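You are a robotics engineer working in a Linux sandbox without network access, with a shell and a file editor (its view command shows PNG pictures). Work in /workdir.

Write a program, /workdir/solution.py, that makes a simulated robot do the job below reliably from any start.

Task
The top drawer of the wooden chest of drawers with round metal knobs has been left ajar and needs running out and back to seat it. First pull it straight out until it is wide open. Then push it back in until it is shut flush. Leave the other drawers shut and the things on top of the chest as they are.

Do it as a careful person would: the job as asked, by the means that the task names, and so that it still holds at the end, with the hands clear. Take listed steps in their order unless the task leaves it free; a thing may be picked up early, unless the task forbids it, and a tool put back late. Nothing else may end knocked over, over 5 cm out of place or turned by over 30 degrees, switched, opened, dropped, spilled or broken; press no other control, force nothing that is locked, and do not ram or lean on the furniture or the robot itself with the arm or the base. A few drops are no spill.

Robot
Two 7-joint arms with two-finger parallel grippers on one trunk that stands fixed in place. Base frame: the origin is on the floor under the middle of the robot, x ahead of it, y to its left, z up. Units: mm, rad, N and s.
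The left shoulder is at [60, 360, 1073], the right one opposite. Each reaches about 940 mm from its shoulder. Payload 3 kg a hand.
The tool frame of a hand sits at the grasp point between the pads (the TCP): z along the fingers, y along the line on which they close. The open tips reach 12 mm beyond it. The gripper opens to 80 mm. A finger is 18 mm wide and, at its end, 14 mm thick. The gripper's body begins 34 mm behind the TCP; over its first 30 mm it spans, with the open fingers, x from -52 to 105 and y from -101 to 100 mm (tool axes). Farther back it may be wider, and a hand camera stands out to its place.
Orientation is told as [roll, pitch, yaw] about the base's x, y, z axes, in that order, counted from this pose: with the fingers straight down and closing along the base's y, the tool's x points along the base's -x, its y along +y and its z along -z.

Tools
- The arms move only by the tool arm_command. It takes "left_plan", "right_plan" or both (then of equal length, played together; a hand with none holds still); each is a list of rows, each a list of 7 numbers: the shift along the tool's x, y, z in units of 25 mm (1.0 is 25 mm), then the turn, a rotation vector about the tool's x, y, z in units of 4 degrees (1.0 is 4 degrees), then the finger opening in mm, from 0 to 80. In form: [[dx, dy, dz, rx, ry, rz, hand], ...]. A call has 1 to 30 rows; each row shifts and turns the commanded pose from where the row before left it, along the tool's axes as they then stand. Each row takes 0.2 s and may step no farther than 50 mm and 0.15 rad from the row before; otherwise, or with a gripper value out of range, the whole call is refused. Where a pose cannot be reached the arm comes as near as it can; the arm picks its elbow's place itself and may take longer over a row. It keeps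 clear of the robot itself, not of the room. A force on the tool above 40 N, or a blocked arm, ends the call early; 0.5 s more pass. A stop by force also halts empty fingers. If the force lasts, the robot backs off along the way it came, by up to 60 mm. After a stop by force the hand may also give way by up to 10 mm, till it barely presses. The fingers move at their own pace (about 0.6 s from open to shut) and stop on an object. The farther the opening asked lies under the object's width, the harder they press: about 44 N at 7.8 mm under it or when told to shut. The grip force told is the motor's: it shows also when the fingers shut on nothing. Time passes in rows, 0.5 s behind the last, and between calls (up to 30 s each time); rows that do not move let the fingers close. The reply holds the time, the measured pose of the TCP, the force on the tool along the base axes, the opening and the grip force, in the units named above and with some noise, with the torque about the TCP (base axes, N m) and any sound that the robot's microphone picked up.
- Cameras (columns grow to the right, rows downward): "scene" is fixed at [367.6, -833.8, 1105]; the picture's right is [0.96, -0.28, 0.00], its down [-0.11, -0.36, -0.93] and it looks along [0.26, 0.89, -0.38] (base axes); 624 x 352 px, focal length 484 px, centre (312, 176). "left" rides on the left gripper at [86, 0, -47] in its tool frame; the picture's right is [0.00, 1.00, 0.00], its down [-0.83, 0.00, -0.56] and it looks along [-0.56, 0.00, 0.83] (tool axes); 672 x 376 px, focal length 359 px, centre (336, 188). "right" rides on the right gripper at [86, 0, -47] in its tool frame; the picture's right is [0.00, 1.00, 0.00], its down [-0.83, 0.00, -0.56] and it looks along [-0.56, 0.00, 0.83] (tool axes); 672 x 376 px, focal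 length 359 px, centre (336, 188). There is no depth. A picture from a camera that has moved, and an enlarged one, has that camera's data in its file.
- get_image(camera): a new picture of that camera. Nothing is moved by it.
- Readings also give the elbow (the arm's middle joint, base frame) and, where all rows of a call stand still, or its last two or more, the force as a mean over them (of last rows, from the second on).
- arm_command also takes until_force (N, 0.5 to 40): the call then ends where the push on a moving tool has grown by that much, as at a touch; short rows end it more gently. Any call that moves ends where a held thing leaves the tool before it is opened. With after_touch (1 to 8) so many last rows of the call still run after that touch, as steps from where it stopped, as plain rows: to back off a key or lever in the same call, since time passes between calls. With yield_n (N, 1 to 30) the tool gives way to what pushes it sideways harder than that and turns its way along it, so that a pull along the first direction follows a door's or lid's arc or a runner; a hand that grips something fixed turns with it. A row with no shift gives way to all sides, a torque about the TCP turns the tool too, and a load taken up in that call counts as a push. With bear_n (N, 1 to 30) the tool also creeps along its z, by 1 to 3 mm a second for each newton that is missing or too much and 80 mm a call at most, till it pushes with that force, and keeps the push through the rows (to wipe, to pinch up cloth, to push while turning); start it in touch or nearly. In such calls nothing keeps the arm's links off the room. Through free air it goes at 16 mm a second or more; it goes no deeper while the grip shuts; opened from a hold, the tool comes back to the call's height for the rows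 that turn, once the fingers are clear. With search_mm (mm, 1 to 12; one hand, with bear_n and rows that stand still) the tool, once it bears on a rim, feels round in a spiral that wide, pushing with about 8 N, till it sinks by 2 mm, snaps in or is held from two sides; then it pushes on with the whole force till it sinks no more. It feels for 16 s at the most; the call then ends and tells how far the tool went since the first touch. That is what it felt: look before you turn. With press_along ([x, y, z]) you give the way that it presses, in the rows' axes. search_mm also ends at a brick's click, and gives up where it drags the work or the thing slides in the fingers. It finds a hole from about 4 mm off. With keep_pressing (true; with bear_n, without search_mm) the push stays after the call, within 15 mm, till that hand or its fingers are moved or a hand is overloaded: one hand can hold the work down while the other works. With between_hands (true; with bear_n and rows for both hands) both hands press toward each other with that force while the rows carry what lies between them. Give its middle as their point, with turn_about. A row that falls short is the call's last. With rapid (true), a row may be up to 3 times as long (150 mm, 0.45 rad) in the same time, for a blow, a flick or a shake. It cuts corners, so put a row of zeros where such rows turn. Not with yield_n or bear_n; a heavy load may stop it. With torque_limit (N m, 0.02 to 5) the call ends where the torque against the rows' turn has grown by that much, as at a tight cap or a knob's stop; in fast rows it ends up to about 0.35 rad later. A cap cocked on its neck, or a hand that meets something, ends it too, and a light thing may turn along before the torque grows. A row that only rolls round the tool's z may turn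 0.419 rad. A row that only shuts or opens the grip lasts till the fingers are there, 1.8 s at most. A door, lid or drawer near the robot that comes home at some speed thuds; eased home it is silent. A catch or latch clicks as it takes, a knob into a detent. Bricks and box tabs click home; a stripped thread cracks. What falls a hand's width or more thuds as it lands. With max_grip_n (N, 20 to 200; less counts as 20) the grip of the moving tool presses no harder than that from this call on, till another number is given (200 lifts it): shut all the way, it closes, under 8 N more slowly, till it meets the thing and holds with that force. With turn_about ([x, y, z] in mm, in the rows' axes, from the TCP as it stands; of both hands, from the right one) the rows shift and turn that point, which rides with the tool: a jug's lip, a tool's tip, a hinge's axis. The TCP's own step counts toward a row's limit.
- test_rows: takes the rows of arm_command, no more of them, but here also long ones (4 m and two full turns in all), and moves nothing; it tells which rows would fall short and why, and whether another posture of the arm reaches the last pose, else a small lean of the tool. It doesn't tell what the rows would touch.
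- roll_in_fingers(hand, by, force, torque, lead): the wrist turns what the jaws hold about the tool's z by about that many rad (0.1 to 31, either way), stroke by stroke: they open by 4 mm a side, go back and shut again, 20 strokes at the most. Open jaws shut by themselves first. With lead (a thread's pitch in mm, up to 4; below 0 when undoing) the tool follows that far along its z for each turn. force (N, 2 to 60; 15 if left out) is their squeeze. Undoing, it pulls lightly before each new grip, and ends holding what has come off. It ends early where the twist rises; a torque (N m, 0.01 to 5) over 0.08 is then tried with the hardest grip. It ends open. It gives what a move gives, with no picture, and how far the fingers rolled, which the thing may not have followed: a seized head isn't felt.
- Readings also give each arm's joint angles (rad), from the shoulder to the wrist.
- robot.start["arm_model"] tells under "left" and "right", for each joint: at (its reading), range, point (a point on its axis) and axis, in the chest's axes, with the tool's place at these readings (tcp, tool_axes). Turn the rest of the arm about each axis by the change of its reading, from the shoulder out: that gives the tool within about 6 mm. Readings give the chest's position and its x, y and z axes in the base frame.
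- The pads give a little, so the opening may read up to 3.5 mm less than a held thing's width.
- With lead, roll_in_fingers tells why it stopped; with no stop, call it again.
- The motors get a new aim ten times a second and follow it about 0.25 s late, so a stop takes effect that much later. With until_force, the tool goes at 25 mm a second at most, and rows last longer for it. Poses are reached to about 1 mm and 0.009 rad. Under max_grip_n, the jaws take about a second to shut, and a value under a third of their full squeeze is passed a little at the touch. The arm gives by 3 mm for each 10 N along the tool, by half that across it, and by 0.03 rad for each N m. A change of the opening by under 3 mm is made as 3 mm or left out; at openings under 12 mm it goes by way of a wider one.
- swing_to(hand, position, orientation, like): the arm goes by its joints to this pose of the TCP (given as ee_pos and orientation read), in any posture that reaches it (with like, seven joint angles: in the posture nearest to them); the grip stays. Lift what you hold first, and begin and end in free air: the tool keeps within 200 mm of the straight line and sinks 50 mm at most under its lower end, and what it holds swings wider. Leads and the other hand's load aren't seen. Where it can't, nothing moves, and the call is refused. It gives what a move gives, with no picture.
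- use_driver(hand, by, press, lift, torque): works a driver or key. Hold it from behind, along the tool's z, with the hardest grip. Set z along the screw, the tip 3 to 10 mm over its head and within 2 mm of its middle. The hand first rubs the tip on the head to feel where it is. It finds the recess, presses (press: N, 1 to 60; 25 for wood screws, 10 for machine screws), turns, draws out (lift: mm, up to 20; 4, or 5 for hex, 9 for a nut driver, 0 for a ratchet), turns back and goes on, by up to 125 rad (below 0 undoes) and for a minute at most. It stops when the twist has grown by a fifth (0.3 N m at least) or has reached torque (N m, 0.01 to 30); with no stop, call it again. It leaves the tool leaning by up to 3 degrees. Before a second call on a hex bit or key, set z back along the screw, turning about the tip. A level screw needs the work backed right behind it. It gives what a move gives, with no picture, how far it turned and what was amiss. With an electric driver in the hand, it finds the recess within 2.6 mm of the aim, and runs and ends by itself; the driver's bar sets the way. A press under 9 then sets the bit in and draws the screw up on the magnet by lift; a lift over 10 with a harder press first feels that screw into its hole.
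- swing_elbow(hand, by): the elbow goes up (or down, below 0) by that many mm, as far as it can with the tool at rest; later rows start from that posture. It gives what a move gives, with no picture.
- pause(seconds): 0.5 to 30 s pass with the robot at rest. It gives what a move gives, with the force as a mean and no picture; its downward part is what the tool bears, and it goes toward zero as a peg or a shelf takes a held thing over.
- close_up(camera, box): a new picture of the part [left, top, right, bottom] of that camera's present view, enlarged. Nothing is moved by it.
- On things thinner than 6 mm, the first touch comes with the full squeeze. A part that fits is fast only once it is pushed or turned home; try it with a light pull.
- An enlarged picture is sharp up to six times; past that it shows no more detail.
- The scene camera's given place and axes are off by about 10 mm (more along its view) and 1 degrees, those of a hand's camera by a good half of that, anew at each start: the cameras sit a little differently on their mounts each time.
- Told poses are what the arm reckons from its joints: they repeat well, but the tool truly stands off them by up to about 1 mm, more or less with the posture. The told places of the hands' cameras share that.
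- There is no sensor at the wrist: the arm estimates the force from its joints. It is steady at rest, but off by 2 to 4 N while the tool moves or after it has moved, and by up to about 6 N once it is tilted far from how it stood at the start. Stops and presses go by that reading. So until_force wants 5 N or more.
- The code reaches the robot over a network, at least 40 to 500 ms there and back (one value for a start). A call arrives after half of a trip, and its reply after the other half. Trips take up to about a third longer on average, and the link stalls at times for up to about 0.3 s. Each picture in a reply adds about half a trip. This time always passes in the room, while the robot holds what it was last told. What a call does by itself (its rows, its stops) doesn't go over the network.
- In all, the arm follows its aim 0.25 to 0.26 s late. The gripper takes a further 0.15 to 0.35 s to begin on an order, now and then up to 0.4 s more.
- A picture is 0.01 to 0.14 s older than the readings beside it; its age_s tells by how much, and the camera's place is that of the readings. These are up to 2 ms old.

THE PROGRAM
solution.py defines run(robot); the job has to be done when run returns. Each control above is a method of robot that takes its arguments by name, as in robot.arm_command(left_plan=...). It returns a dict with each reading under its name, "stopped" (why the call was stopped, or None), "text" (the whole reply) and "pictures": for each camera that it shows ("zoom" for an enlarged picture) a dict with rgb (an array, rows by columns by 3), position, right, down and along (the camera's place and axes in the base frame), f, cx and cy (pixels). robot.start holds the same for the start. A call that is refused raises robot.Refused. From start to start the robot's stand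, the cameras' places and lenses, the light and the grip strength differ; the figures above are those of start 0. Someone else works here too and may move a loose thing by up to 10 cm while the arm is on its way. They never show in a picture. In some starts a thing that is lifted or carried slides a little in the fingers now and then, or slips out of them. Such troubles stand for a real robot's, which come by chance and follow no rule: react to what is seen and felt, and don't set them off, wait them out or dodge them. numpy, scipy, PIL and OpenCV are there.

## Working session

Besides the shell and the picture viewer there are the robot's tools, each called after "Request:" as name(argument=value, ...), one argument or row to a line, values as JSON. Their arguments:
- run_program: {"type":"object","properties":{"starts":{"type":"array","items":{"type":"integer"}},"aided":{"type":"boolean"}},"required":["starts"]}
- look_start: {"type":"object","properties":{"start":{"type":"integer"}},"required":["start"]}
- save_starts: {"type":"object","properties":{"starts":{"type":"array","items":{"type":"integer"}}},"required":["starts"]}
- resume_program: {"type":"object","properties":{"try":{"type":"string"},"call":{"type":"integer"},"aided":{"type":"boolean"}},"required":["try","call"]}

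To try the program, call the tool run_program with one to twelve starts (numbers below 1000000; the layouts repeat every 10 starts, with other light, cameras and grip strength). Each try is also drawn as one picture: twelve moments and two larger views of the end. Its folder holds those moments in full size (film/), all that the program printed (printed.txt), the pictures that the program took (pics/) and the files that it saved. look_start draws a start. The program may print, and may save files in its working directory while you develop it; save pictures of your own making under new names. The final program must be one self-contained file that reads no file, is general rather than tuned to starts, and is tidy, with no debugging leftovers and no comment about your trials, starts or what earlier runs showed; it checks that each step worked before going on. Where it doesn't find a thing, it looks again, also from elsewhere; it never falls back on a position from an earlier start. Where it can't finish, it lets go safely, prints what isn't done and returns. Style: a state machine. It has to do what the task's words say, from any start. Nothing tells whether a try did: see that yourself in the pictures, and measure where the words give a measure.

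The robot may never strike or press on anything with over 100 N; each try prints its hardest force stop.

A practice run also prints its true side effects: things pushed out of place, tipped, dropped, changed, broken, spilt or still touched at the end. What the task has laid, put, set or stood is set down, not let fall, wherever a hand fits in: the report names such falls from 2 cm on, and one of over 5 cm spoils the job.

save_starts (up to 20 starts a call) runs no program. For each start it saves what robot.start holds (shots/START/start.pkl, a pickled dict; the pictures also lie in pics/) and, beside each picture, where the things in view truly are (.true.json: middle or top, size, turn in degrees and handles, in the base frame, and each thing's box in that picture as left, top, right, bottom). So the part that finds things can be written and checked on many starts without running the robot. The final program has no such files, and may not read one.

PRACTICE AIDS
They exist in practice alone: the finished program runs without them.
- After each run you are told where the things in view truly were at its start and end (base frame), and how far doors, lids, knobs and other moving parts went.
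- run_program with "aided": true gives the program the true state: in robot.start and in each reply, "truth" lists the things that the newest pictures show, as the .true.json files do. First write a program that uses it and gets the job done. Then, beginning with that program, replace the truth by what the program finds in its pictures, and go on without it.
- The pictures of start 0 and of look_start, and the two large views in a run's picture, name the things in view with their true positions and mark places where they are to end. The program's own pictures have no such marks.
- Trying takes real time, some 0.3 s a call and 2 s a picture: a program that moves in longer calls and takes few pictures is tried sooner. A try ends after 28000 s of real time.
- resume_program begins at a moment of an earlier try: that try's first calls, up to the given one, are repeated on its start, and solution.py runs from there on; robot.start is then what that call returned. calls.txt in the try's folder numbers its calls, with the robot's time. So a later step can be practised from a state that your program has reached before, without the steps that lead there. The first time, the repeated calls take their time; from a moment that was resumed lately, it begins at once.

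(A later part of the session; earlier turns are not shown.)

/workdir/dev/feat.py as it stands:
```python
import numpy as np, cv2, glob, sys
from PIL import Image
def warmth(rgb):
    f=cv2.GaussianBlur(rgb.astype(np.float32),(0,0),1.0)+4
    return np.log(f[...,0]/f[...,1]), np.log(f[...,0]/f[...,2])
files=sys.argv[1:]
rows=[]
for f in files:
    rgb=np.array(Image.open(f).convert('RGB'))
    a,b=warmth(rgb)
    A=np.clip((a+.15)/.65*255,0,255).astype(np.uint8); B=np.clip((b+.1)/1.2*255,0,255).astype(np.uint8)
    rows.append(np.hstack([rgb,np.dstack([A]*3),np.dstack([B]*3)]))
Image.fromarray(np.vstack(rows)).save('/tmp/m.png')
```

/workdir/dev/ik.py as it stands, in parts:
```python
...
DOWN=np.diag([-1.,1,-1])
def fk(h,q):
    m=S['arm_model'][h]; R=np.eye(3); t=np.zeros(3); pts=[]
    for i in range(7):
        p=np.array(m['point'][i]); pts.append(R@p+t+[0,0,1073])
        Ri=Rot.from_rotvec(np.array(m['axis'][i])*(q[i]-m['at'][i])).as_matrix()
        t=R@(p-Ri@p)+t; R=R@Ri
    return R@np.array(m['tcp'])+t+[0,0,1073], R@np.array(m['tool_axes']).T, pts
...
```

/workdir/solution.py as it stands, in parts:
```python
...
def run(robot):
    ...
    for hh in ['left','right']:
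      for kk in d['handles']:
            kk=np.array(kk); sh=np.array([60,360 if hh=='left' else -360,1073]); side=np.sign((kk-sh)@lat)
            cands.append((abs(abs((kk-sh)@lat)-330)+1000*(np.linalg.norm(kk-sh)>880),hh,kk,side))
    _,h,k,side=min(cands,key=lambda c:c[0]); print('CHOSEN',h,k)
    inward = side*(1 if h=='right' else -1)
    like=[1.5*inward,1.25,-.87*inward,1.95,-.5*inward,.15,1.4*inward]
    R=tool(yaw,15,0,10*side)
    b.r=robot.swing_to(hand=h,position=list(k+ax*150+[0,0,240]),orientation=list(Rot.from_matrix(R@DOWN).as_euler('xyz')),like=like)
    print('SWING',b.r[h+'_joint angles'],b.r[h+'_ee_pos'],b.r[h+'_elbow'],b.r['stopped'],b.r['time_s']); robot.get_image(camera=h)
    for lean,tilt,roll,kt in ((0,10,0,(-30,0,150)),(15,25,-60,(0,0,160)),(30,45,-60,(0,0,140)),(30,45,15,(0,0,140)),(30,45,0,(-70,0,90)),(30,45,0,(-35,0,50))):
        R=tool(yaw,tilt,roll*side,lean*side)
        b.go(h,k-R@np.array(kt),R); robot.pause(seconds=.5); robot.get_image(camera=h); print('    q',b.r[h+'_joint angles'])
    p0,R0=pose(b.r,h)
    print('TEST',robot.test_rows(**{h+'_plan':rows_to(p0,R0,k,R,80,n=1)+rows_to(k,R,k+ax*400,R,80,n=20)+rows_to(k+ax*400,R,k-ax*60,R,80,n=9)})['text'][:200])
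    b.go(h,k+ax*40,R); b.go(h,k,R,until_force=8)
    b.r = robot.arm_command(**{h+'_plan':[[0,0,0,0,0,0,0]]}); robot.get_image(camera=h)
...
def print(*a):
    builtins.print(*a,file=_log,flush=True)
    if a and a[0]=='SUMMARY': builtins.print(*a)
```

View /tmp/m.png

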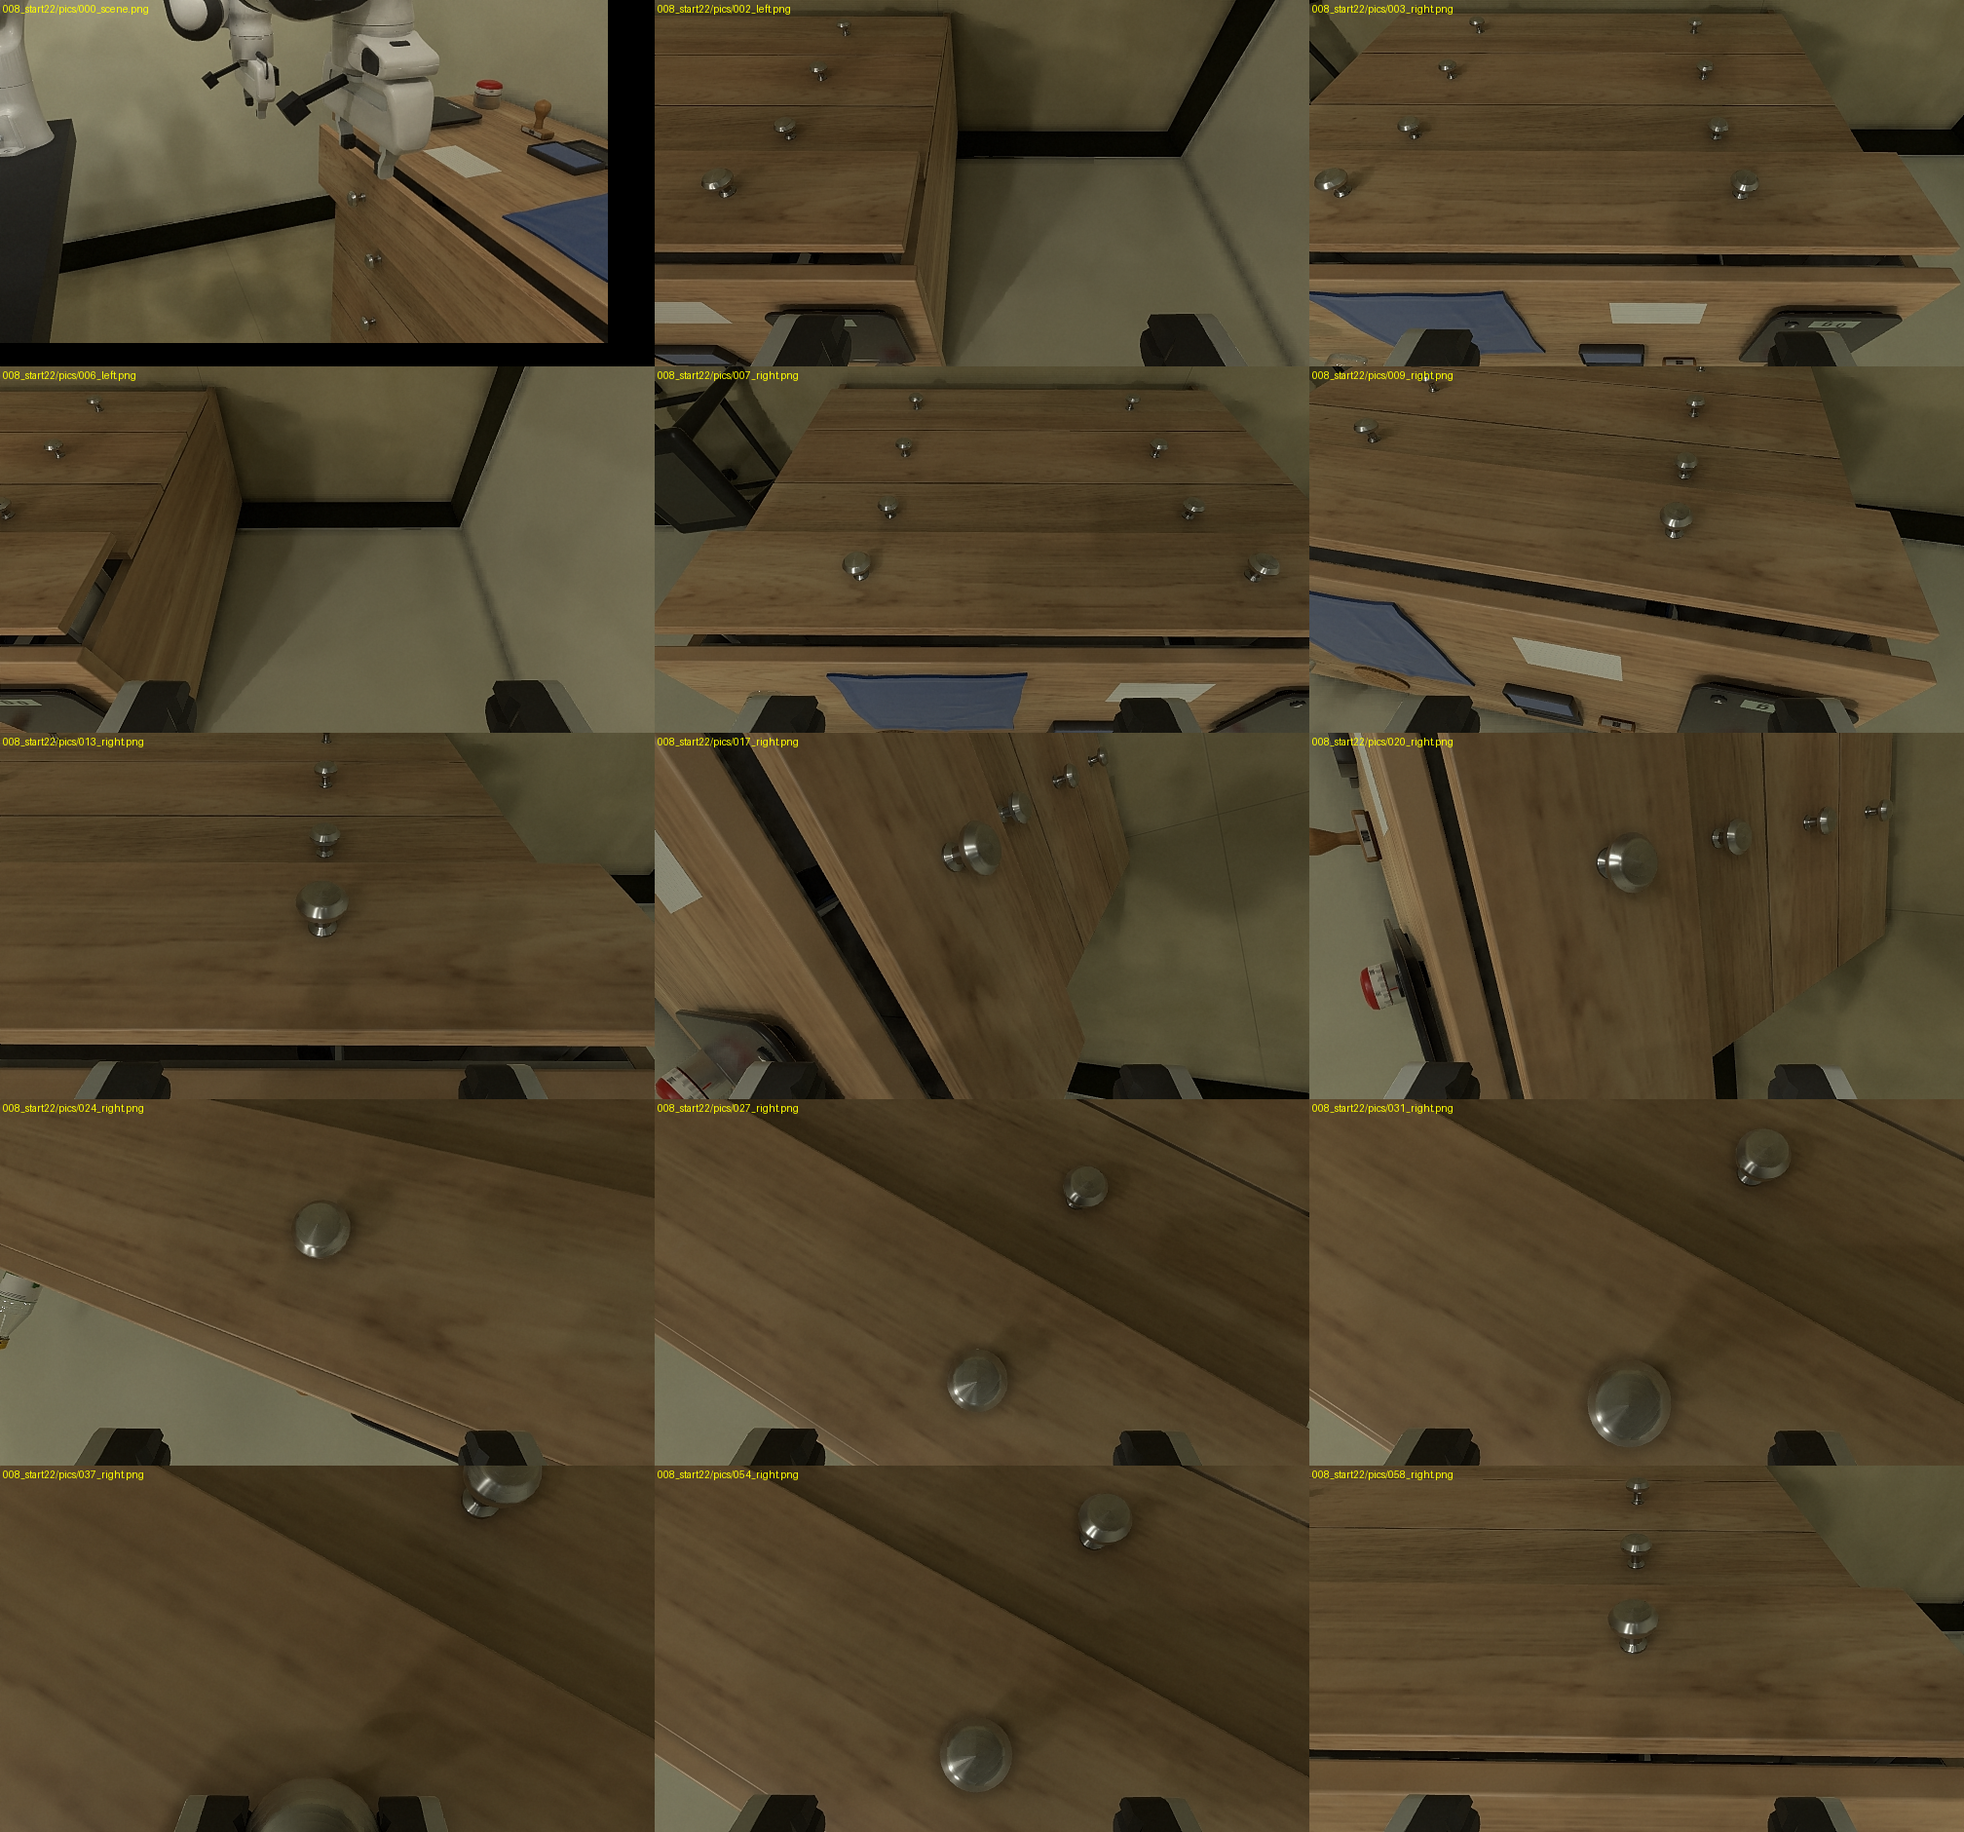

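```bash
cd /workdir; F=$(ls runs/008_start27/pics/*_left.png | sed -n 9p); python3 dev/feat.py runs/008_start21/pics/002_left.png runs/008_start24/pics/002_left.png runs/008_start25/pics/013_right.png $F && python3 -c "
from PIL import Image
i=Image.open('/tmp/m.png'); i.resize((i.width*3//4,i.height*3//4),Image.LANCZOS).save('/tmp/m2.png')"
```

```text
(no output)
```

View /tmp/m2.png

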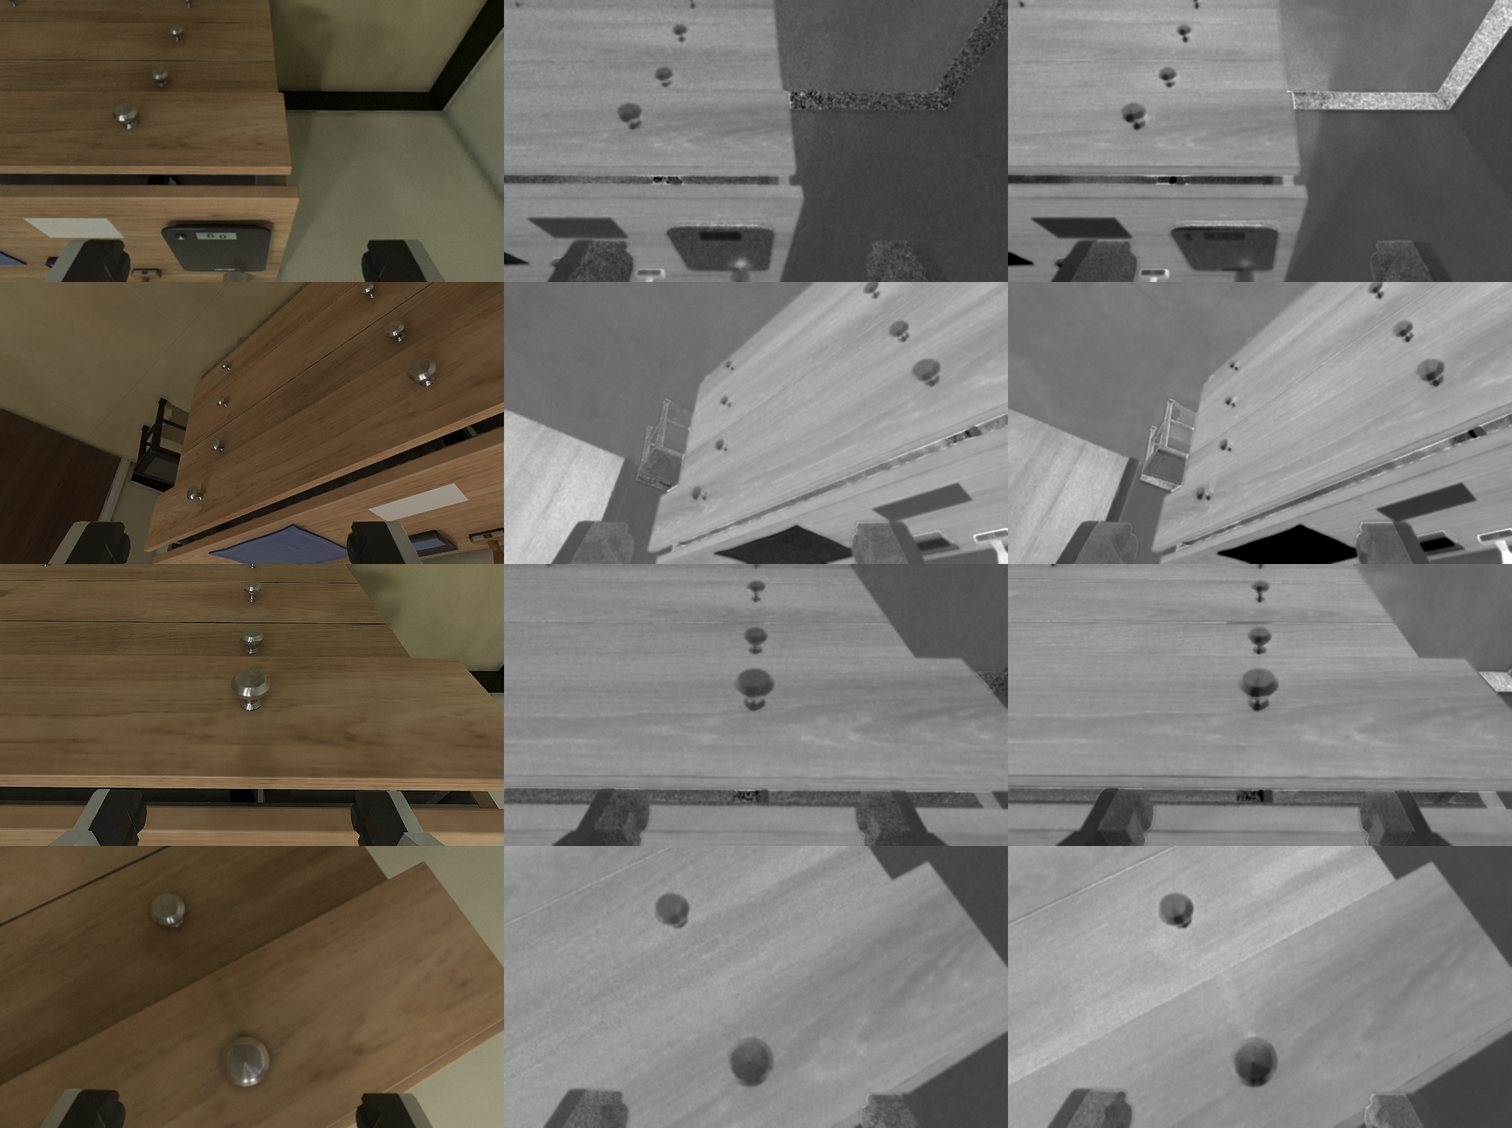

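```bash
cd /workdir; cat > dev/vision.py <<'EOF'
import itertools
from dataclasses import dataclass, replace

import cv2
import numpy as np
from scipy.optimize import least_squares
from scipy.spatial.transform import Rotation

HANDS = ("left", "right")
UP = np.array([0.0, 0.0, 1.0])


def unit(vector):
    return vector / np.linalg.norm(vector, axis=-1, keepdims=True)


class View:
    """A hand camera's picture, reduced to how wood-coloured each pixel is."""

    def __init__(self, hand, picture):
        self.hand = hand
        self.position = np.array(picture["position"], float)
        self.axes = np.array([picture[key] for key in ("right", "down", "along")], float).T
        self.focal = float(picture["f"])
        self.centre = np.array([picture["cx"], picture["cy"]], float) - 0.5
        rgb = cv2.GaussianBlur(np.asarray(picture["rgb"], np.float32), (0, 0), 1.0) + 4
        self.warmth = np.log(rgb[..., 0] / rgb[..., 1])

    def placed(self, mount):
        """The camera's true place and axes, given its mount's shift and turn."""
        return self.position + self.axes @ mount[:3], self.axes @ Rotation.from_rotvec(mount[3:]).as_matrix()

    def pixels(self, points, mount):
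        position, axes = self.placed(mount)
        local = (points - position) @ axes
        return self.centre + self.focal * local[..., :2] / np.maximum(local[..., 2:], 1.0)

    def rays(self, pixels):
        return unit(np.c_[(pixels - self.centre) / self.focal, np.ones(len(pixels))]) @ self.axes.T


def metal_spots(view):
    """Roundish grey spots surrounded by wood, as (ray, angular size), the largest first."""
    coded = np.clip(view.warmth * 200 + 80, 0, 255).astype(np.uint8)
    wood = (cv2.medianBlur(coded, 91).astype(np.float32) - 80) / 200
    grey = (wood - view.warmth > 0.08).astype(np.uint8)
    grey = cv2.morphologyEx(grey, cv2.MORPH_OPEN, np.ones((3, 3), np.uint8))
    count, labels, stats, _ = cv2.connectedComponentsWithStats(grey)
    height, width = grey.shape
    spots = []
    for label in sorted(range(1, count), key=lambda i: -stats[i, cv2.CC_STAT_AREA]):
        left, top, wide, high, area = stats[label]
        if area < 20 or min(left, top, width - left - wide, height - top - high) < 1:
            continue
        box = np.s_[max(top - 6, 0):top + high + 6, max(left - 6, 0):left + wide + 6]
        inside = (labels[box] == label).astype(np.uint8)
        ring = cv2.dilate(inside, np.ones((11, 11), np.uint8)) > cv2.dilate(inside, np.ones((5, 5), np.uint8))
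        around = view.warmth[box][ring]
        if around.size == 0 or np.median(around) < 0.1 or np.mean(np.abs(around - np.median(around)) < 0.06) < 0.7:
            continue
        rows, columns = np.nonzero(inside)
        rays = view.rays(np.c_[columns + box[1].start, rows + box[0].start])
        ray = unit(rays.mean(axis=0))
        minor, major = 4 * np.sqrt(np.abs(np.linalg.eigvalsh(np.cov(rays.T))[1:]))
        is_stem = any(np.linalg.norm(ray - other) < 1.2 * size for other, size in spots)
        if major < 2.5 * minor and not is_stem:
            spots.append((ray, major))
    return spots


def meeting_point(origins, rays):
    across = np.eye(3) - rays[:, :, None] * rays[:, None, :]
    return np.linalg.solve(across.sum(axis=0), np.einsum("nij,nj->i", across, origins))


def triangulate_knobs(views):
    """Places and diameters of the knob-sized spots on which several views agree."""
    spots = [(index, view.position, *spot) for index, view in enumerate(views) for spot in metal_spots(view)]
    if not spots:
        return []
    source, origins, rays, sizes = map(np.array, zip(*spots))
    guesses = []
    for pair in map(list, itertools.combinations(range(len(spots)), 2)):
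        if source[pair[0]] == source[pair[1]] or rays[pair[0]] @ rays[pair[1]] > np.cos(0.12):
            continue
        offsets = meeting_point(origins[pair], rays[pair]) - origins
        distances = np.linalg.norm(offsets, axis=1)
        diameters = sizes * distances
        diameter = diameters[pair].mean()
        miss = np.linalg.norm(offsets - rays * distances[:, None], axis=1) / (12 + 0.025 * distances)
        agreement = 1 - miss ** 2 - (np.log(diameters / diameter) / 0.4) ** 2
        if 18 < diameter < 60 and agreement[pair].min() > 0.3:
            guesses.append((np.maximum(agreement, 0), diameter))
    knobs, unused = [], np.ones(len(spots))
    while guesses:
        agreement, diameter = max(guesses, key=lambda guess: guess[0] @ unused)
        used = agreement * unused > 0
        if agreement @ unused < 1.2:
            break
        unused[used] = 0
        if (rays[used] @ rays[used].T).min() < np.cos(0.12):
            knobs.append((meeting_point(origins[used], rays[used]), diameter))
    return knobs


@dataclass
class Chest:
    """The chest's front as two columns of knobs; row 0 belongs to the top drawer."""

    origin: np.ndarray
    heading: float
    spacing: float
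    opening: float
    heights: np.ndarray
    diameter: float

    @property
    def out(self):
        return -np.array([np.cos(self.heading), np.sin(self.heading), 0.0])

    @property
    def leftward(self):
        return np.array([-np.sin(self.heading), np.cos(self.heading), 0.0])

    def knob(self, row, column):
        """The middle of a knob's head; the column is 1 on the left and -1 on the right."""
        middle = np.r_[self.origin, self.heights[row]] + self.out * self.opening * (row == 0)
        return middle + self.leftward * column * self.spacing / 2


def find_chest(views):
    """A rough model of the chest, if columns of knobs show with the top drawer standing proud."""
    found = triangulate_knobs(views)
    if len(found) < 4:
        return None
    knobs, diameters = map(np.array, zip(*found))
    best, best_count = None, 3
    for one, other in itertools.combinations(knobs, 2):
        middle, spacing = (one + other) / 2, np.linalg.norm(one - other)
        if abs(one[2] - other[2]) > 30 or not 150 < spacing < 1000:
            continue
        inward = unit(np.cross(one - other, UP))
        inward *= np.sign(inward @ middle)
        proud = (middle - knobs) @ inward
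        in_column = np.abs(np.abs((knobs - middle) @ np.cross(UP, inward)) - spacing / 2) < 30
        member = in_column & (proud > -30) & (proud < 250)
        heights = []
        for height in sorted(knobs[member, 2], reverse=True):
            if not heights or heights[-1] - height > 60:
                heights.append(height)
        if member.sum() <= best_count or heights[0] < middle[2] + 60:
            continue
        top = member & (knobs[:, 2] > heights[0] - 60)
        opening = proud[top].mean() - np.median(proud[member & ~top])
        if opening > 15:
            best_count = member.sum()
            best = Chest(middle[:2], np.arctan2(inward[1], inward[0]), spacing, opening,
                         np.array(heights), np.median(diameters[member]))
    return best


def find_head(view, mount, expected, chest, leeway):
    """The pixel in the middle of a knob's head near where it is expected, or None.

    The picture is redrawn as if it looked straight at the knob, with the stem
    pointing down, and the head's oval outline is matched in that patch.
    """
    sight = unit(expected - view.placed(mount)[0])
    facing = -sight @ chest.out
    if facing < 0.25:
        return None
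    sideways = unit(np.cross(chest.out + 1e-3 * UP, sight))
    stemward = np.cross(sideways, sight)
    step = chest.diameter / 50
    half, reach = 38, int(leeway / step)
    ticks = np.arange(-half - reach, half + reach + 1) * step
    points = expected + ticks[None, :, None] * sideways + ticks[:, None, None] * stemward
    pixels = view.pixels(points, mount).astype(np.float32)
    patch = cv2.remap(view.warmth, pixels, None, cv2.INTER_LINEAR, borderValue=np.nan)
    if np.isnan(patch[half + reach, half + reach]):
        return None
    metal = np.nan_to_num(np.clip((np.nanmedian(patch) - patch) / 0.12, 0, 1), nan=0.5).astype(np.float32)
    down, across = np.mgrid[-half:half + 1, -half:half + 1]
    squash = np.sqrt(0.22 + 0.78 * facing ** 2)
    radius = np.hypot(across, down / squash)
    clear_of_stem = down < 0.75 * radius * squash
    best = (0.55, None)
    for size in np.arange(20.0, 31.0):
        inner = clear_of_stem * (radius < size) * (radius > size - 6)
        outer = clear_of_stem * (radius >= size) * (radius < size + 6)
        outline = (inner / inner.sum() - outer / outer.sum()).astype(np.float32)
        _, score, _, (x, y) = cv2.minMaxLoc(cv2.matchTemplate(metal, outline, cv2.TM_CCORR))
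        if score > best[0] and 0 < min(x, y) and max(x, y) < 2 * reach:
            best = (score, pixels[y + half, x + half].astype(float))
    return best[1]


def adjust(chest, mounts, views, leeway):
    """Fits the chest and the cameras' mounts to the knobs in all the views.

    Returns both, and the (view, row, column) of each sighting that the fit explains.
    """
    sightings = []
    for view, row, column in itertools.product(views, range(len(chest.heights)), (1, -1)):
        pixel = find_head(view, mounts[view.hand], chest.knob(row, column), chest, leeway)
        if pixel is not None:
            distance = np.linalg.norm(chest.knob(row, column) - view.position)
            sightings.append((view, row, column, pixel, 0.6 + 0.6 * view.focal / distance))

    def unpack(x):
        fitted = replace(chest, origin=x[12:14], heading=x[14], spacing=x[15], opening=x[16], heights=x[17:])
        return fitted, {"left": x[:6], "right": x[6:12]}

    def misses(x):
        fitted, placed = unpack(x)
        return np.reshape([(view.pixels(fitted.knob(row, column), placed[view.hand]) - pixel) / noise
                           for view, row, column, pixel, noise in sightings], (-1, 2))

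    start = np.r_[mounts["left"], mounts["right"], chest.origin, chest.heading, chest.spacing,
                  chest.opening, chest.heights]
    usual = np.r_[np.zeros(12), start[12:]]
    spread = np.r_[([6.0] * 3 + [0.012] * 3) * 2, 40, 40, 0.1, 40, 40, [40] * len(chest.heights)]
    x = least_squares(lambda x: np.r_[misses(x).ravel(), (x - usual) / spread], start,
                      x_scale=spread, loss="soft_l1").x
    explained = [s[:3] for s, miss in zip(sightings, misses(x)) if np.linalg.norm(miss) < 2.5]
    if DEBUG is not None: DEBUG[:] = [(s, m) for s, m in zip(sightings, misses(x))]
    return *unpack(x), explained

DEBUG = []
EOF
cat > dev/load.py <<'EOF'
import glob, json, numpy as np
from PIL import Image
np.set_printoptions(precision=2, suppress=True, linewidth=200)
def pic(f):
    d=json.load(open(f[:-4]+'.json')); d['rgb']=np.array(Image.open(f).convert('RGB')); return d
def pics(run):
    return [(f.split('_')[-1][:-4],pic(f),f) for f in sorted(glob.glob(run+'/pics/*.png')) if f.endswith(('left.png','right.png'))]
def truth(start):
    l=start%10
    if l in (0,3,6,9): return np.array([[696,-47,698],[696,-553,698.]]),0
    if l in (1,7): return np.array([[646,53,698],[646,-453,698.]]),0
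    if l in (2,5,8): return np.array([[696,-97,698],[696,-603,698.]]),0
    return np.array([[596,459,698],[954,101,698.]]),45
EOF
cat > dev/t_coarse.py <<'EOF'
import sys,time; sys.path.insert(0,'dev')
from load import *; from vision import *
for run in sorted(glob.glob('runs/00[678]_*')):
    K,yaw=truth(int(run.split('start')[1]))
    V=[View(h,p) for h,p,f in pics(run)[:6]]
    t=time.time(); kn=triangulate_knobs(V); c=find_chest(V); t=time.time()-t
    print(run,[len(metal_spots(v)) for v in V],len(kn),end=' ')
    if c is None: print('NONE',[np.round(k) for k,d in kn]); continue
    print(c.knob(0,1)-K[0],c.knob(0,-1)-K[1],'yaw %.2f open %.1f d %.1f'%(np.degrees(c.heading)-yaw,c.opening,c.diameter),c.heights.round(),'%.1fs'%t)
    m={h:np.zeros(6) for h in HANDS}; t=time.time()
    for lee in (30,12): c,m,ex=adjust(c,m,V,lee)
    print('      fine',len(DEBUG),len(ex),c.knob(0,1)-K[0],c.knob(0,-1)-K[1],'yaw %.2f open %.1f'%(np.degrees(c.heading)-yaw,c.opening),'rms %.2f'%np.sqrt(np.mean([m_**2 for s,m_ in DEBUG])),'%.1fs'%(time.time()-t))
EOF
python3 dev/t_coarse.py
```

```text
runs/006_start0 [2, 6, 5, 9, 3, 9] 8 [ 2.97  1.07 16.23] [-2.52 -2.36 16.23] yaw -0.62 open 52.4 d 32.9 [714. 549. 375. 184.] 0.1s
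      fine 9 9 [3.54 1.9  3.69] [ 1.74 -4.99  3.69] yaw -0.20 open 49.6 rms 0.15 0.5s
runs/006_start2 [4, 7, 4, 9, 3, 11] 8 [ 2.82  6.33 -2.62] [14.54  8.95 -2.62] yaw 1.33 open 49.1 d 30.0 [695. 534. 362. 177.] 0.1s
      fine 6 6 [ 1.73  7.09 -3.73] [13.97  9.39 -3.73] yaw 1.39 open 48.8 rms 0.32 0.5s
runs/006_start4 [4, 5, 8, 5, 6, 4] 7 [-0.36  3.93 -1.43] [-1.74 -0.9  -1.43] yaw -0.50 open 51.7 d 31.6 [697. 532. 353. 170.] 0.1s
      fine 6 6 [-0.82  3.22 -4.03] [-3.62 -1.97 -4.03] yaw -0.64 open 46.7 rms 0.10 0.4s
runs/006_start7 [2, 3, 4, 6, 3, 6] 5 [-2.06  0.23 -6.34] [-2.74  1.02 -6.34] yaw -0.08 open 47.0 d 30.0 [692. 529. 355.] 0.1s
      fine 6 6 [-0.36  0.72 -8.43] [-2.06 -0.04 -8.43] yaw -0.19 open 46.1 rms 0.06 0.3s
runs/007_start1 [4, 12, 6, 14, 7, 10] 11 [-1.11  1.89  6.71] [0.3  2.57 6.71] yaw 0.16 open 51.3 d 32.1 [705. 543. 368. 182.] 0.2s
      fine 15 15 [0.51 4.3  2.62] [0.65 4.11 2.62] yaw 0.02 open 50.0 rms 0.22 0.6s
runs/007_start2 [4, 7, 4, 9, 3, 11] 8 [ 2.82  6.33 -2.62] [14.54  8.95 -2.62] yaw 1.33 open 49.1 d 30.0 [695. 534. 362. 177.] 0.1s
      fine 6 6 [ 1.73  7.09 -3.73] [13.97  9.39 -3.73] yaw 1.39 open 48.8 rms 0.32 0.5s
runs/007_start3 [5, 7, 8, 12, 4, 10] 9 [-1.16  0.46  1.08] [-5.43  2.15  1.08] yaw -0.49 open 47.4 d 32.2 [699. 537. 363. 179.] 0.1s
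      fine 13 13 [-2.15 -0.29 -1.61] [-4.   -0.92 -1.61] yaw -0.21 open 50.1 rms 0.16 0.6s
runs/007_start4 [4, 5, 11, 5, 6, 4] 7 [ 0.97  5.08 -1.69] [-0.76  0.31 -1.69] yaw -0.52 open 49.8 d 31.6 [696. 532. 353. 164.] 0.1s
      fine 6 6 [-1.17  3.88 -3.59] [-5.6  -2.14 -3.59] yaw -0.83 open 47.2 rms 0.10 0.4s
runs/008_start20 [4, 7, 6, 13, 5, 12] 11 [-0.12  2.65  5.74] [7.24 5.31 5.74] yaw 0.84 open 50.8 d 31.7 [704. 540. 365. 178.] 0.1s
      fine 11 11 [1.13 3.4  1.4 ] [0.57 5.1  1.4 ] yaw -0.06 open 50.6 rms 0.14 0.6s
runs/008_start21 [3, 5, 5, 8, 6, 9] 8 [-12.83  -3.32   4.52] [-3.55  6.43  4.52] yaw 1.07 open 48.6 d 30.4 [703. 543. 369.] 0.1s
      fine 5 5 [-10.    -2.85   2.11] [-6.1   9.47  2.11] yaw 0.45 open 48.3 rms 0.07 0.4s
runs/008_start22 [4, 9, 5, 10, 4, 9] 9 [-0.36  1.7   6.12] [-4.06 -1.44  6.12] yaw -0.42 open 50.1 d 30.5 [704. 535. 360. 172.] 0.1s
      fine 12 12 [ 0.68 -3.    2.42] [ 0.91 -5.01  2.42] yaw 0.03 open 50.9 rms 0.16 0.6s
runs/008_start24 [7, 3, 8, 4, 6, 4] 7 [-2.2  -7.21  4.56] [-10.42  -6.93   4.56] yaw -0.64 open 51.8 d 32.6 [703. 540. 366. 174.] 0.1s
      fine 4 4 [-2.06 -7.4   1.42] [-17.5  -13.4    1.42] yaw -1.74 open 47.7 rms 0.16 0.4s
runs/008_start25 [3, 7, 7, 9, 2, 9] 8 [-2.1   2.49 -0.23] [-2.49  5.04 -0.23] yaw -0.04 open 49.3 d 29.9 [698. 532. 358. 171.] 0.1s
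      fine 8 8 [-2.29 -1.47 -1.52] [-2.58  1.34 -1.52] yaw -0.03 open 48.8 rms 0.20 0.5s
runs/008_start26 [4, 7, 6, 15, 4, 10] 10 [-14.92  -0.06   8.39] [0.38 6.95 8.39] yaw 1.76 open 51.0 d 29.4 [706. 545. 374. 190.] 0.1s
      fine 5 5 [-6.28 -0.23  3.83] [-5.54  7.94  3.83] yaw 0.09 open 47.5 rms 0.12 0.5s
runs/008_start27 [5, 6, 6, 8, 4, 9] 7 [-7.09 -0.95  5.41] [-1.03  5.82  5.41] yaw 0.70 open 48.8 d 30.6 [703. 541. 367. 183.] 0.1s
      fine 6 6 [-3.61 -2.32  1.04] [-3.31  1.37  1.04] yaw 0.03 open 49.9 rms 0.14 0.5s
runs/008_start34 [5, 5, 6, 5, 5, 4] 7 [-0.83  2.44  3.88] [0.38 5.19 3.88] yaw 0.32 open 53.3 d 32.4 [702. 538. 364. 187.] 0.1s
      fine 5 5 [-1.72 -0.39 -2.18] [ 1.12  4.62 -2.18] yaw 0.63 open 58.6 rms 0.17 0.5s
```

```bash
cd /workdir; sed -i 's/best = (0.55, None)/best = (THR, None)/; s/^DEBUG = \[\]/DEBUG = []; THR = 0.3; LAST=[0]/; s/^    return best\[1\]/    LAST[0]=best[0]\n    return best[1]/' dev/vision.py
cat > dev/t_fine.py <<'EOF'
import sys,time; sys.path.insert(0,'dev')
from load import *; from vision import *; import vision
S=[];N=[]
rng=np.random.default_rng(0)
for run in sorted(glob.glob('runs/00[78]_*')):
    K,yaw=truth(int(run.split('start')[1]))
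    P=pics(run); V=[View(h,p) for h,p,f in P]
    c=find_chest(V[:6]); m={h:np.zeros(6) for h in HANDS}
    n=13 if '008' in run else 11
    for lee in (30,12): c,m,ex=adjust(c,m,V[:6],lee)
    print(run,'survey',len(DEBUG),len(ex),c.knob(0,1)-K[0],c.knob(0,-1)-K[1],'yaw %.2f open %.1f'%(np.degrees(c.heading)-yaw,c.opening))
    for lee in (25,10): c,m,ex=adjust(c,m,V[:n],lee)
    print('      fine',len(DEBUG),len(ex),c.knob(0,1)-K[0],c.knob(0,-1)-K[1],'yaw %.2f open %.1f'%(np.degrees(c.heading)-yaw,c.opening),'rms %.2f'%np.sqrt(np.mean([m_**2 for s,m_ in DEBUG])),c.heights.round(1),m[V[n-1].hand]*[1,1,1,57,57,57])
    vision.THR=0
    for v in V[:n]:
        for r in range(len(c.heights)):
            for col in (1,-1):
                k=c.knob(r,col)
                if find_head(v,m[v.hand],k,c,10) is not None: S.append((c.diameter*v.focal/np.linalg.norm(k-v.position),LAST[0]))
                if find_head(v,m[v.hand],k-col*c.leftward*rng.uniform(80,200),c,25) is not None: N.append((c.diameter*v.focal/np.linalg.norm(k-v.position),LAST[0]))
    vision.THR=.3
S=np.array(S);N=np.array(N)
for a,b in ((0,13),(13,17),(17,22),(22,30),(30,45),(45,200)):
    s=S[(S[:,0]>a)&(S[:,0]<=b),1]; n=N[(N[:,0]>a)&(N[:,0]<=b),1]
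    print(a,b,len(s),np.percentile(s,[0,10,50,90]) if len(s) else '',len(n),np.percentile(n,[50,90,97,100]) if len(n) else '')
EOF
python3 dev/t_fine.py
```

```text
runs/007_start1 survey 30 30 [-0.35  3.91  1.78] [-0.51  3.71  1.78] yaw -0.02 open 49.5
      fine 43 43 [-1.7   1.39  0.89] [-2.17  1.42  0.89] yaw -0.05 open 49.7 rms 0.32 [698.9 535.8 358.7 170.7] [ 0.9  -5.18 -2.22  0.23 -0.14  0.57]
runs/007_start2 survey 32 32 [ 0.12  3.25 -2.56] [ 1.06  3.45 -2.56] yaw 0.11 open 49.3
      fine 45 45 [-1.13  0.19  0.01] [-0.34  1.09  0.01] yaw 0.09 open 49.5 rms 0.29 [698.  534.8 358.2 169.2] [ -3.39   0.03 -12.85   0.21  -0.6   -0.12]
runs/007_start3 survey 33 32 [-1.3   0.01 -1.22] [-0.31 -0.86 -1.22] yaw 0.11 open 49.4
      fine 45 44 [-1.47 -0.52  0.21] [-1.05  0.19  0.21] yaw 0.05 open 49.7 rms 0.40 [698.2 535.4 358.9 170. ] [-0.47  4.03  1.26 -0.36 -0.05 -0.17]
runs/007_start4 survey 26 25 [-2.6  -0.95 -3.23] [-4.02  0.   -3.23] yaw -0.04 open 49.8
      fine 39 38 [-1.95 -0.72  0.6 ] [-3.62  0.89  0.6 ] yaw -0.01 open 50.5 rms 0.58 [698.6 535.1 357.3 172.2] [-6.18  1.38 -3.53 -0.14  0.39 -0.36]
runs/008_start20 survey 32 31 [-0.76  2.78 -2.89] [-1.06  3.05 -2.89] yaw -0.03 open 49.1
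      fine 51 50 [ 0.75  0.27 -0.1 ] [ 1.03  0.35 -0.1 ] yaw 0.03 open 50.1 rms 0.54 [697.9 534.7 358.7 170.1] [-3.59 -2.32 -2.95  0.56 -0.18 -0.06]
runs/008_start21 survey 21 21 [-2.95 -0.56  1.41] [-2.28  0.67  1.41] yaw 0.08 open 49.7
      fine 38 38 [-2.22  0.15  0.9 ] [-1.92  0.28  0.9 ] yaw 0.03 open 50.0 rms 0.27 [698.9 535.6 358.8] [ 1.19  0.68  6.85 -0.13  0.39  0.04]
runs/008_start22 survey 31 31 [-0.95 -0.87  2.54] [-0.35 -0.21  2.54] yaw 0.07 open 49.9
      fine 50 50 [-3.11 -0.68  0.62] [-2.98  0.13  0.62] yaw 0.01 open 49.8 rms 0.36 [698.6 535.2 357.9 168.4] [ 2.78 -5.88  2.98 -0.34 -0.13 -0.21]
runs/008_start24 survey 27 27 [-3.24 -6.08  1.96] [-3.59 -3.94  1.96] yaw 0.14 open 50.0
      fine 44 44 [-0.79 -0.73  1.91] [-2.35 -1.36  1.91] yaw -0.18 open 50.5 rms 0.66 [699.9 536.4 359.7 173. ] [ 4.44 -1.78 -0.76 -0.17  0.24 -0.  ]
runs/008_start25 survey 30 30 [-2.31  2.02  1.76] [-2.28  3.1   1.76] yaw 0.00 open 49.9
      fine 49 49 [-0.32  1.51  0.63] [-0.99  2.51  0.63] yaw -0.08 open 49.6 rms 0.29 [698.6 535.4 358.4 168.5] [ 1.6   1.23 -5.3  -0.29 -0.24 -0.26]
runs/008_start26 survey 31 31 [-3.39 -0.43  1.41] [-4.84  1.01  1.41] yaw -0.17 open 49.4
      fine 50 50 [-0.99  1.64  0.5 ] [-2.01  3.02  0.5 ] yaw -0.12 open 49.0 rms 0.37 [698.5 535.4 358.8 169.8] [ 0.37  2.63  0.96  0.5  -0.6   0.02]
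runs/008_start27 survey 27 26 [-3.57 -0.37 -0.52] [-3.52  1.88 -0.52] yaw 0.01 open 50.1
      fine 44 43 [-0.2   0.16  1.11] [-1.35  1.41  1.11] yaw -0.13 open 50.1 rms 0.75 [699.1 536.  360.2 173.8] [ 3.45 -2.89  6.9  -0.28  0.15 -1.02]
runs/008_start34 survey 27 27 [-3.5   1.17 -0.47] [-4.22  4.99 -0.47] yaw 0.25 open 51.8
      fine 44 43 [-0.32  0.24  0.89] [-1.35  2.09  0.89] yaw 0.07 open 50.7 rms 0.48 [698.9 534.7 358.1 171.7] [ 2.36  3.49 -3.22  0.09 -0.55  0.31]
0 13 88 [0.14 0.28 0.36 0.51] 100 [0.06 0.11 0.15 0.16]
13 17 151 [0.12 0.25 0.5  0.56] 174 [0.06 0.1  0.14 0.2 ]
17 22 123 [0.19 0.48 0.55 0.61] 122 [0.06 0.09 0.13 0.37]
22 30 93 [0.05 0.49 0.59 0.66] 79 [0.06 0.11 0.29 0.57]
30 45 46 [0.59 0.63 0.68 0.78] 30 [0.05 0.11 0.29 0.47]
45 200 74 [0.64 0.69 0.73 0.77] 40 [0.05 0.08 0.1  0.1 ]
```

```bash
cd /workdir; cat > dev/t_sub.py <<'EOF'
import sys,time; sys.path.insert(0,'dev')
from load import *; from vision import *; import vision
from multiprocessing import Pool
sets={'all':[6,7,8,9,10,11,12],'low':[9,10,11,12],'low3':[9,11,12],'noroll':[11,12],'top+noroll':[7,11,12],'top+low3':[7,9,11,12]}
def one(run):
    K,yaw=truth(int(run.split('start')[1]))
    P=pics(run); V=[View(h,p) for h,p,f in P]
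    c0=find_chest(V[:6]); m0={h:np.zeros(6) for h in HANDS}
    for lee in (30,12): c0,m0,ex=adjust(c0,m0,V[:6],lee)
    col=-1 if False else 1
    out={}
    for n,s in sets.items():
        c,m=c0,m0
        for lee in (25,10): c,m,ex=adjust(c,m,V[:6]+[V[i] for i in s],lee)
        e=c.knob(0,1)-K[0]
        out[n]=[e@c.out,e@c.leftward,e[2],np.degrees(c.heading)-yaw]
    return out
R=Pool(8).map(one,sorted(glob.glob('runs/008_*')))
for n in sets:
    a=np.array([r[n] for r in R]); print(n,'mean',a.mean(0),'std',a.std(0),'max',np.abs(a).max(0))
EOF
nproc; OMP_NUM_THREADS=1 python3 dev/t_sub.py
```

```text
2
all mean [ 0.9   0.44  0.81 -0.04] std [1.17 0.72 0.54 0.09] max [3.11 1.64 1.91 0.18]
low mean [ 1.35  0.14  0.95 -0.05] std [1.45 0.97 0.9  0.09] max [3.41 1.74 2.59 0.18]
low3 mean [ 1.49  0.12  0.65 -0.05] std [1.23 0.95 0.89 0.1 ] max [3.38 1.56 2.38 0.23]
noroll mean [ 2.34  0.56 -0.24 -0.01] std [1.13 1.28 1.15 0.1 ] max [3.56 3.36 2.01 0.18]
top+noroll mean [2.05 0.79 0.59 0.01] std [1.57 0.92 0.91 0.06] max [3.79 2.28 1.54 0.11]
top+low3 mean [ 1.47  0.38  0.84 -0.03] std [1.27 0.64 0.62 0.08] max [3.68 1.43 1.94 0.13]
```

```bash
cd /workdir; grep -h -A1 "GRIP\|SWING" runs/008_start2{0,1,7}/log.txt | grep "GRIP\|SWING" | cut -c1-150; cat > dev/t_swing.py <<'EOF'
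import sys; sys.path.insert(0,'dev')
from ik import *
from scipy.optimize import least_squares
def tool(yaw,tilt,roll=0,lean=0): return (Rot.from_euler('z',yaw)*Rot.from_euler('x',-lean,degrees=True)*Rot.from_euler('y',-tilt,degrees=True)).as_matrix()@DOWN@Rot.from_euler('z',roll,degrees=True).as_matrix()
def near(h,p,R,q0):
    rng=np.array(S['arm_model'][h]['range'])
    def res(q):
        pp,RR,_=fk(h,q); return np.r_[(pp-p),300*Rot.from_matrix(RR@R.T).as_rotvec(),q-q0]
    return least_squares(res,q0,bounds=(rng[:,0],rng[:,1])).x
for name,h,k,yaw in [('A','right',(696,-47),0),('C','right',(696,-97),0),('B','left',(646,53),0),('D','left',(596,459),45),('A','left',(696,-47),0),('A','right',(696,-553),0),('C','right',(696,-603),0),('B','right',(646,53),0),('B','right',(646,-453),0)]:
    yaw=np.radians(yaw); out=-np.array([np.cos(yaw),np.sin(yaw),0]); lat=np.array([-np.sin(yaw),np.cos(yaw),0]); k=np.r_[k,698.]
    m=1 if h=='right' else -1
    sh=np.array([60,-360*m,1073]); side=np.sign((k-sh)@lat); inw=side*m
    like=np.array([1.8*inw+yaw*m,1.35,-.9*inw,2.3,0,.15,1.0*inw])
    q0=near(h,k+out*150+[0,0,240],tool(yaw,15),np.array(S[h+'_joint angles']))
    q1=near(h,k+out*180+[0,0,40],tool(yaw,45,0,30*side),like)
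    d=[]
    for t in np.linspace(0,1,21):
        p,R,pts=fk(h,q0+(q1-q0)*t); d.append([(p-k)@out,(p-k)@lat,p[2],(pts[3]-k)@out,pts[3][2]])
    d=np.array(d); ms=[]; q=q1
    for s in (180,293,180,50,-50):
        q,mm=best(h,k+out*s,tool(yaw,45,0,30*side),q); ms.append(mm)
    print(name,h,k[:2],'off %d'%((k-sh)@lat),q0,q1,'\n    min',d.min(0).round(),'max',d.max(0).round(),np.array(ms))
EOF
python3 dev/t_swing.py
```

```text
SWING [1.545, 0.372, -0.934, 2.192, 0.0, 0.614, 0.639] [546.0, -46.6, 938.0] [131.0, -201.1, 1350.1] None 8.5
GRIP now 50.0 slip -0.3 grip 39.9 q [1.375, 1.496, -0.935, 1.646, 0.15, 0.18, 0.84] []
SWING [1.847, 0.305, -1.175, 2.342, -0.031, 0.588, 0.702] [496.3, 53.1, 937.8] [99.1, 219.0, 1365.1] None 8.5
GRIP now 50.0 slip 0.6 grip 36.0 q [1.52, 1.47, -0.93, 1.833, 0.236, 0.131, 0.819] []
SWING [1.866, 0.311, -1.192, 2.347, -0.024, 0.581, 0.702] [495.3, 53.0, 937.5] [97.1, 216.9, 1364.2] None 8.1
GRIP now 50.0 slip 0.1 grip 28.3 q [1.522, 1.477, -0.932, 1.829, 0.253, 0.129, 0.806] []
A right [696. -47.] off 313 [ 0.53  0.2   0.05  2.26 -0.33  0.49  0.85] [ 1.86  1.26 -0.95  2.24  0.05  0.11  1.05] 
    min [ 150.  -34.  686.  485. 1124.] max [ 230.   14.  938.  662. 1367.] [0.5  0.54 0.5  0.5  0.54]
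C right [696. -97.] off 263 [ 0.43  0.13  0.07  2.35 -0.31  0.44  0.77] [ 1.84  1.26 -0.95  2.35  0.05 -0.02  1.04] 
    min [ 150.  -33.  680.  480. 1124.] max [ 240.   22.  938.  654. 1376.] [0.44 0.5  0.44 0.45 0.51]
B left [646.  53.] off -307 [ 0.44  0.09  0.18  2.41 -0.38  0.46  0.94] [ 1.99  1.23 -0.94  2.36  0.08  0.11  1.1 ] 
    min [ 150.  -21.  674.  448. 1133.] max [ 251.   42.  938.  654. 1381.] [0.51 0.57 0.51 0.49 0.52]
D left [596. 459.] off -309 [-0.08 -0.18  0.11  2.72 -0.4   0.45  1.17] [ 1.59  1.12 -0.91  2.55  0.13  0.26  1.26] 
    min [ 150.  -20.  692.  382. 1164.] max [ 263.   46.  938.  624. 1399.] [0.55 0.51 0.55 0.51 0.49]
A left [696. -47.] off -407 [ 0.64  0.34  0.08  2.03 -0.35  0.6   0.99] [ 1.85  1.29 -0.95  1.98  0.05  0.35  1.07] 
    min [ 150.   -5.  693.  482. 1115.] max [ 211.   38.  938.  659. 1343.] [0.55 0.57 0.55 0.54 0.38]
A right [ 696. -553.] off -193 [-0.16  0.06 -0.21  2.47  0.28  0.39 -0.62] [-1.77  1.28  0.94  2.48 -0.03 -0.21 -1.03] 
    min [ 150.  -37.  665.  461. 1118.] max [ 260.   33.  938.  634. 1384.] [0.35 0.41 0.35 0.86 0.69]
C right [ 696. -603.] off -243 [-0.25  0.11 -0.21  2.39  0.33  0.43 -0.75] [-1.82  1.26  0.95  2.39 -0.05 -0.08 -1.04] 
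    min [ 150.  -29.  667.  468. 1123.] max [ 255.   37.  938.  650. 1378.] [0.88 0.65 0.88 0.83 0.65]
B right [646.  53.] off 413 [ 0.71  0.26  0.07  2.15 -0.37  0.58  1.08] [ 1.97  1.26 -0.94  2.06  0.06  0.38  1.12] 
    min [ 150.  -40.  694.  455. 1125.] max [ 215.    5.  938.  648. 1357.] [0.56 0.58 0.56 0.55 0.51]
B right [ 646. -453.] off -93 [-0.01 -0.15 -0.21  2.73  0.08  0.31 -0.29] [-1.74  1.34  0.88  2.73 -0.05 -0.52 -1.08] 
    min [ 150.  -62.  667.  410. 1093.] max [ 275.   26.  938.  579. 1398.] [0.06 0.14 0.06 0.13 0.26]
```

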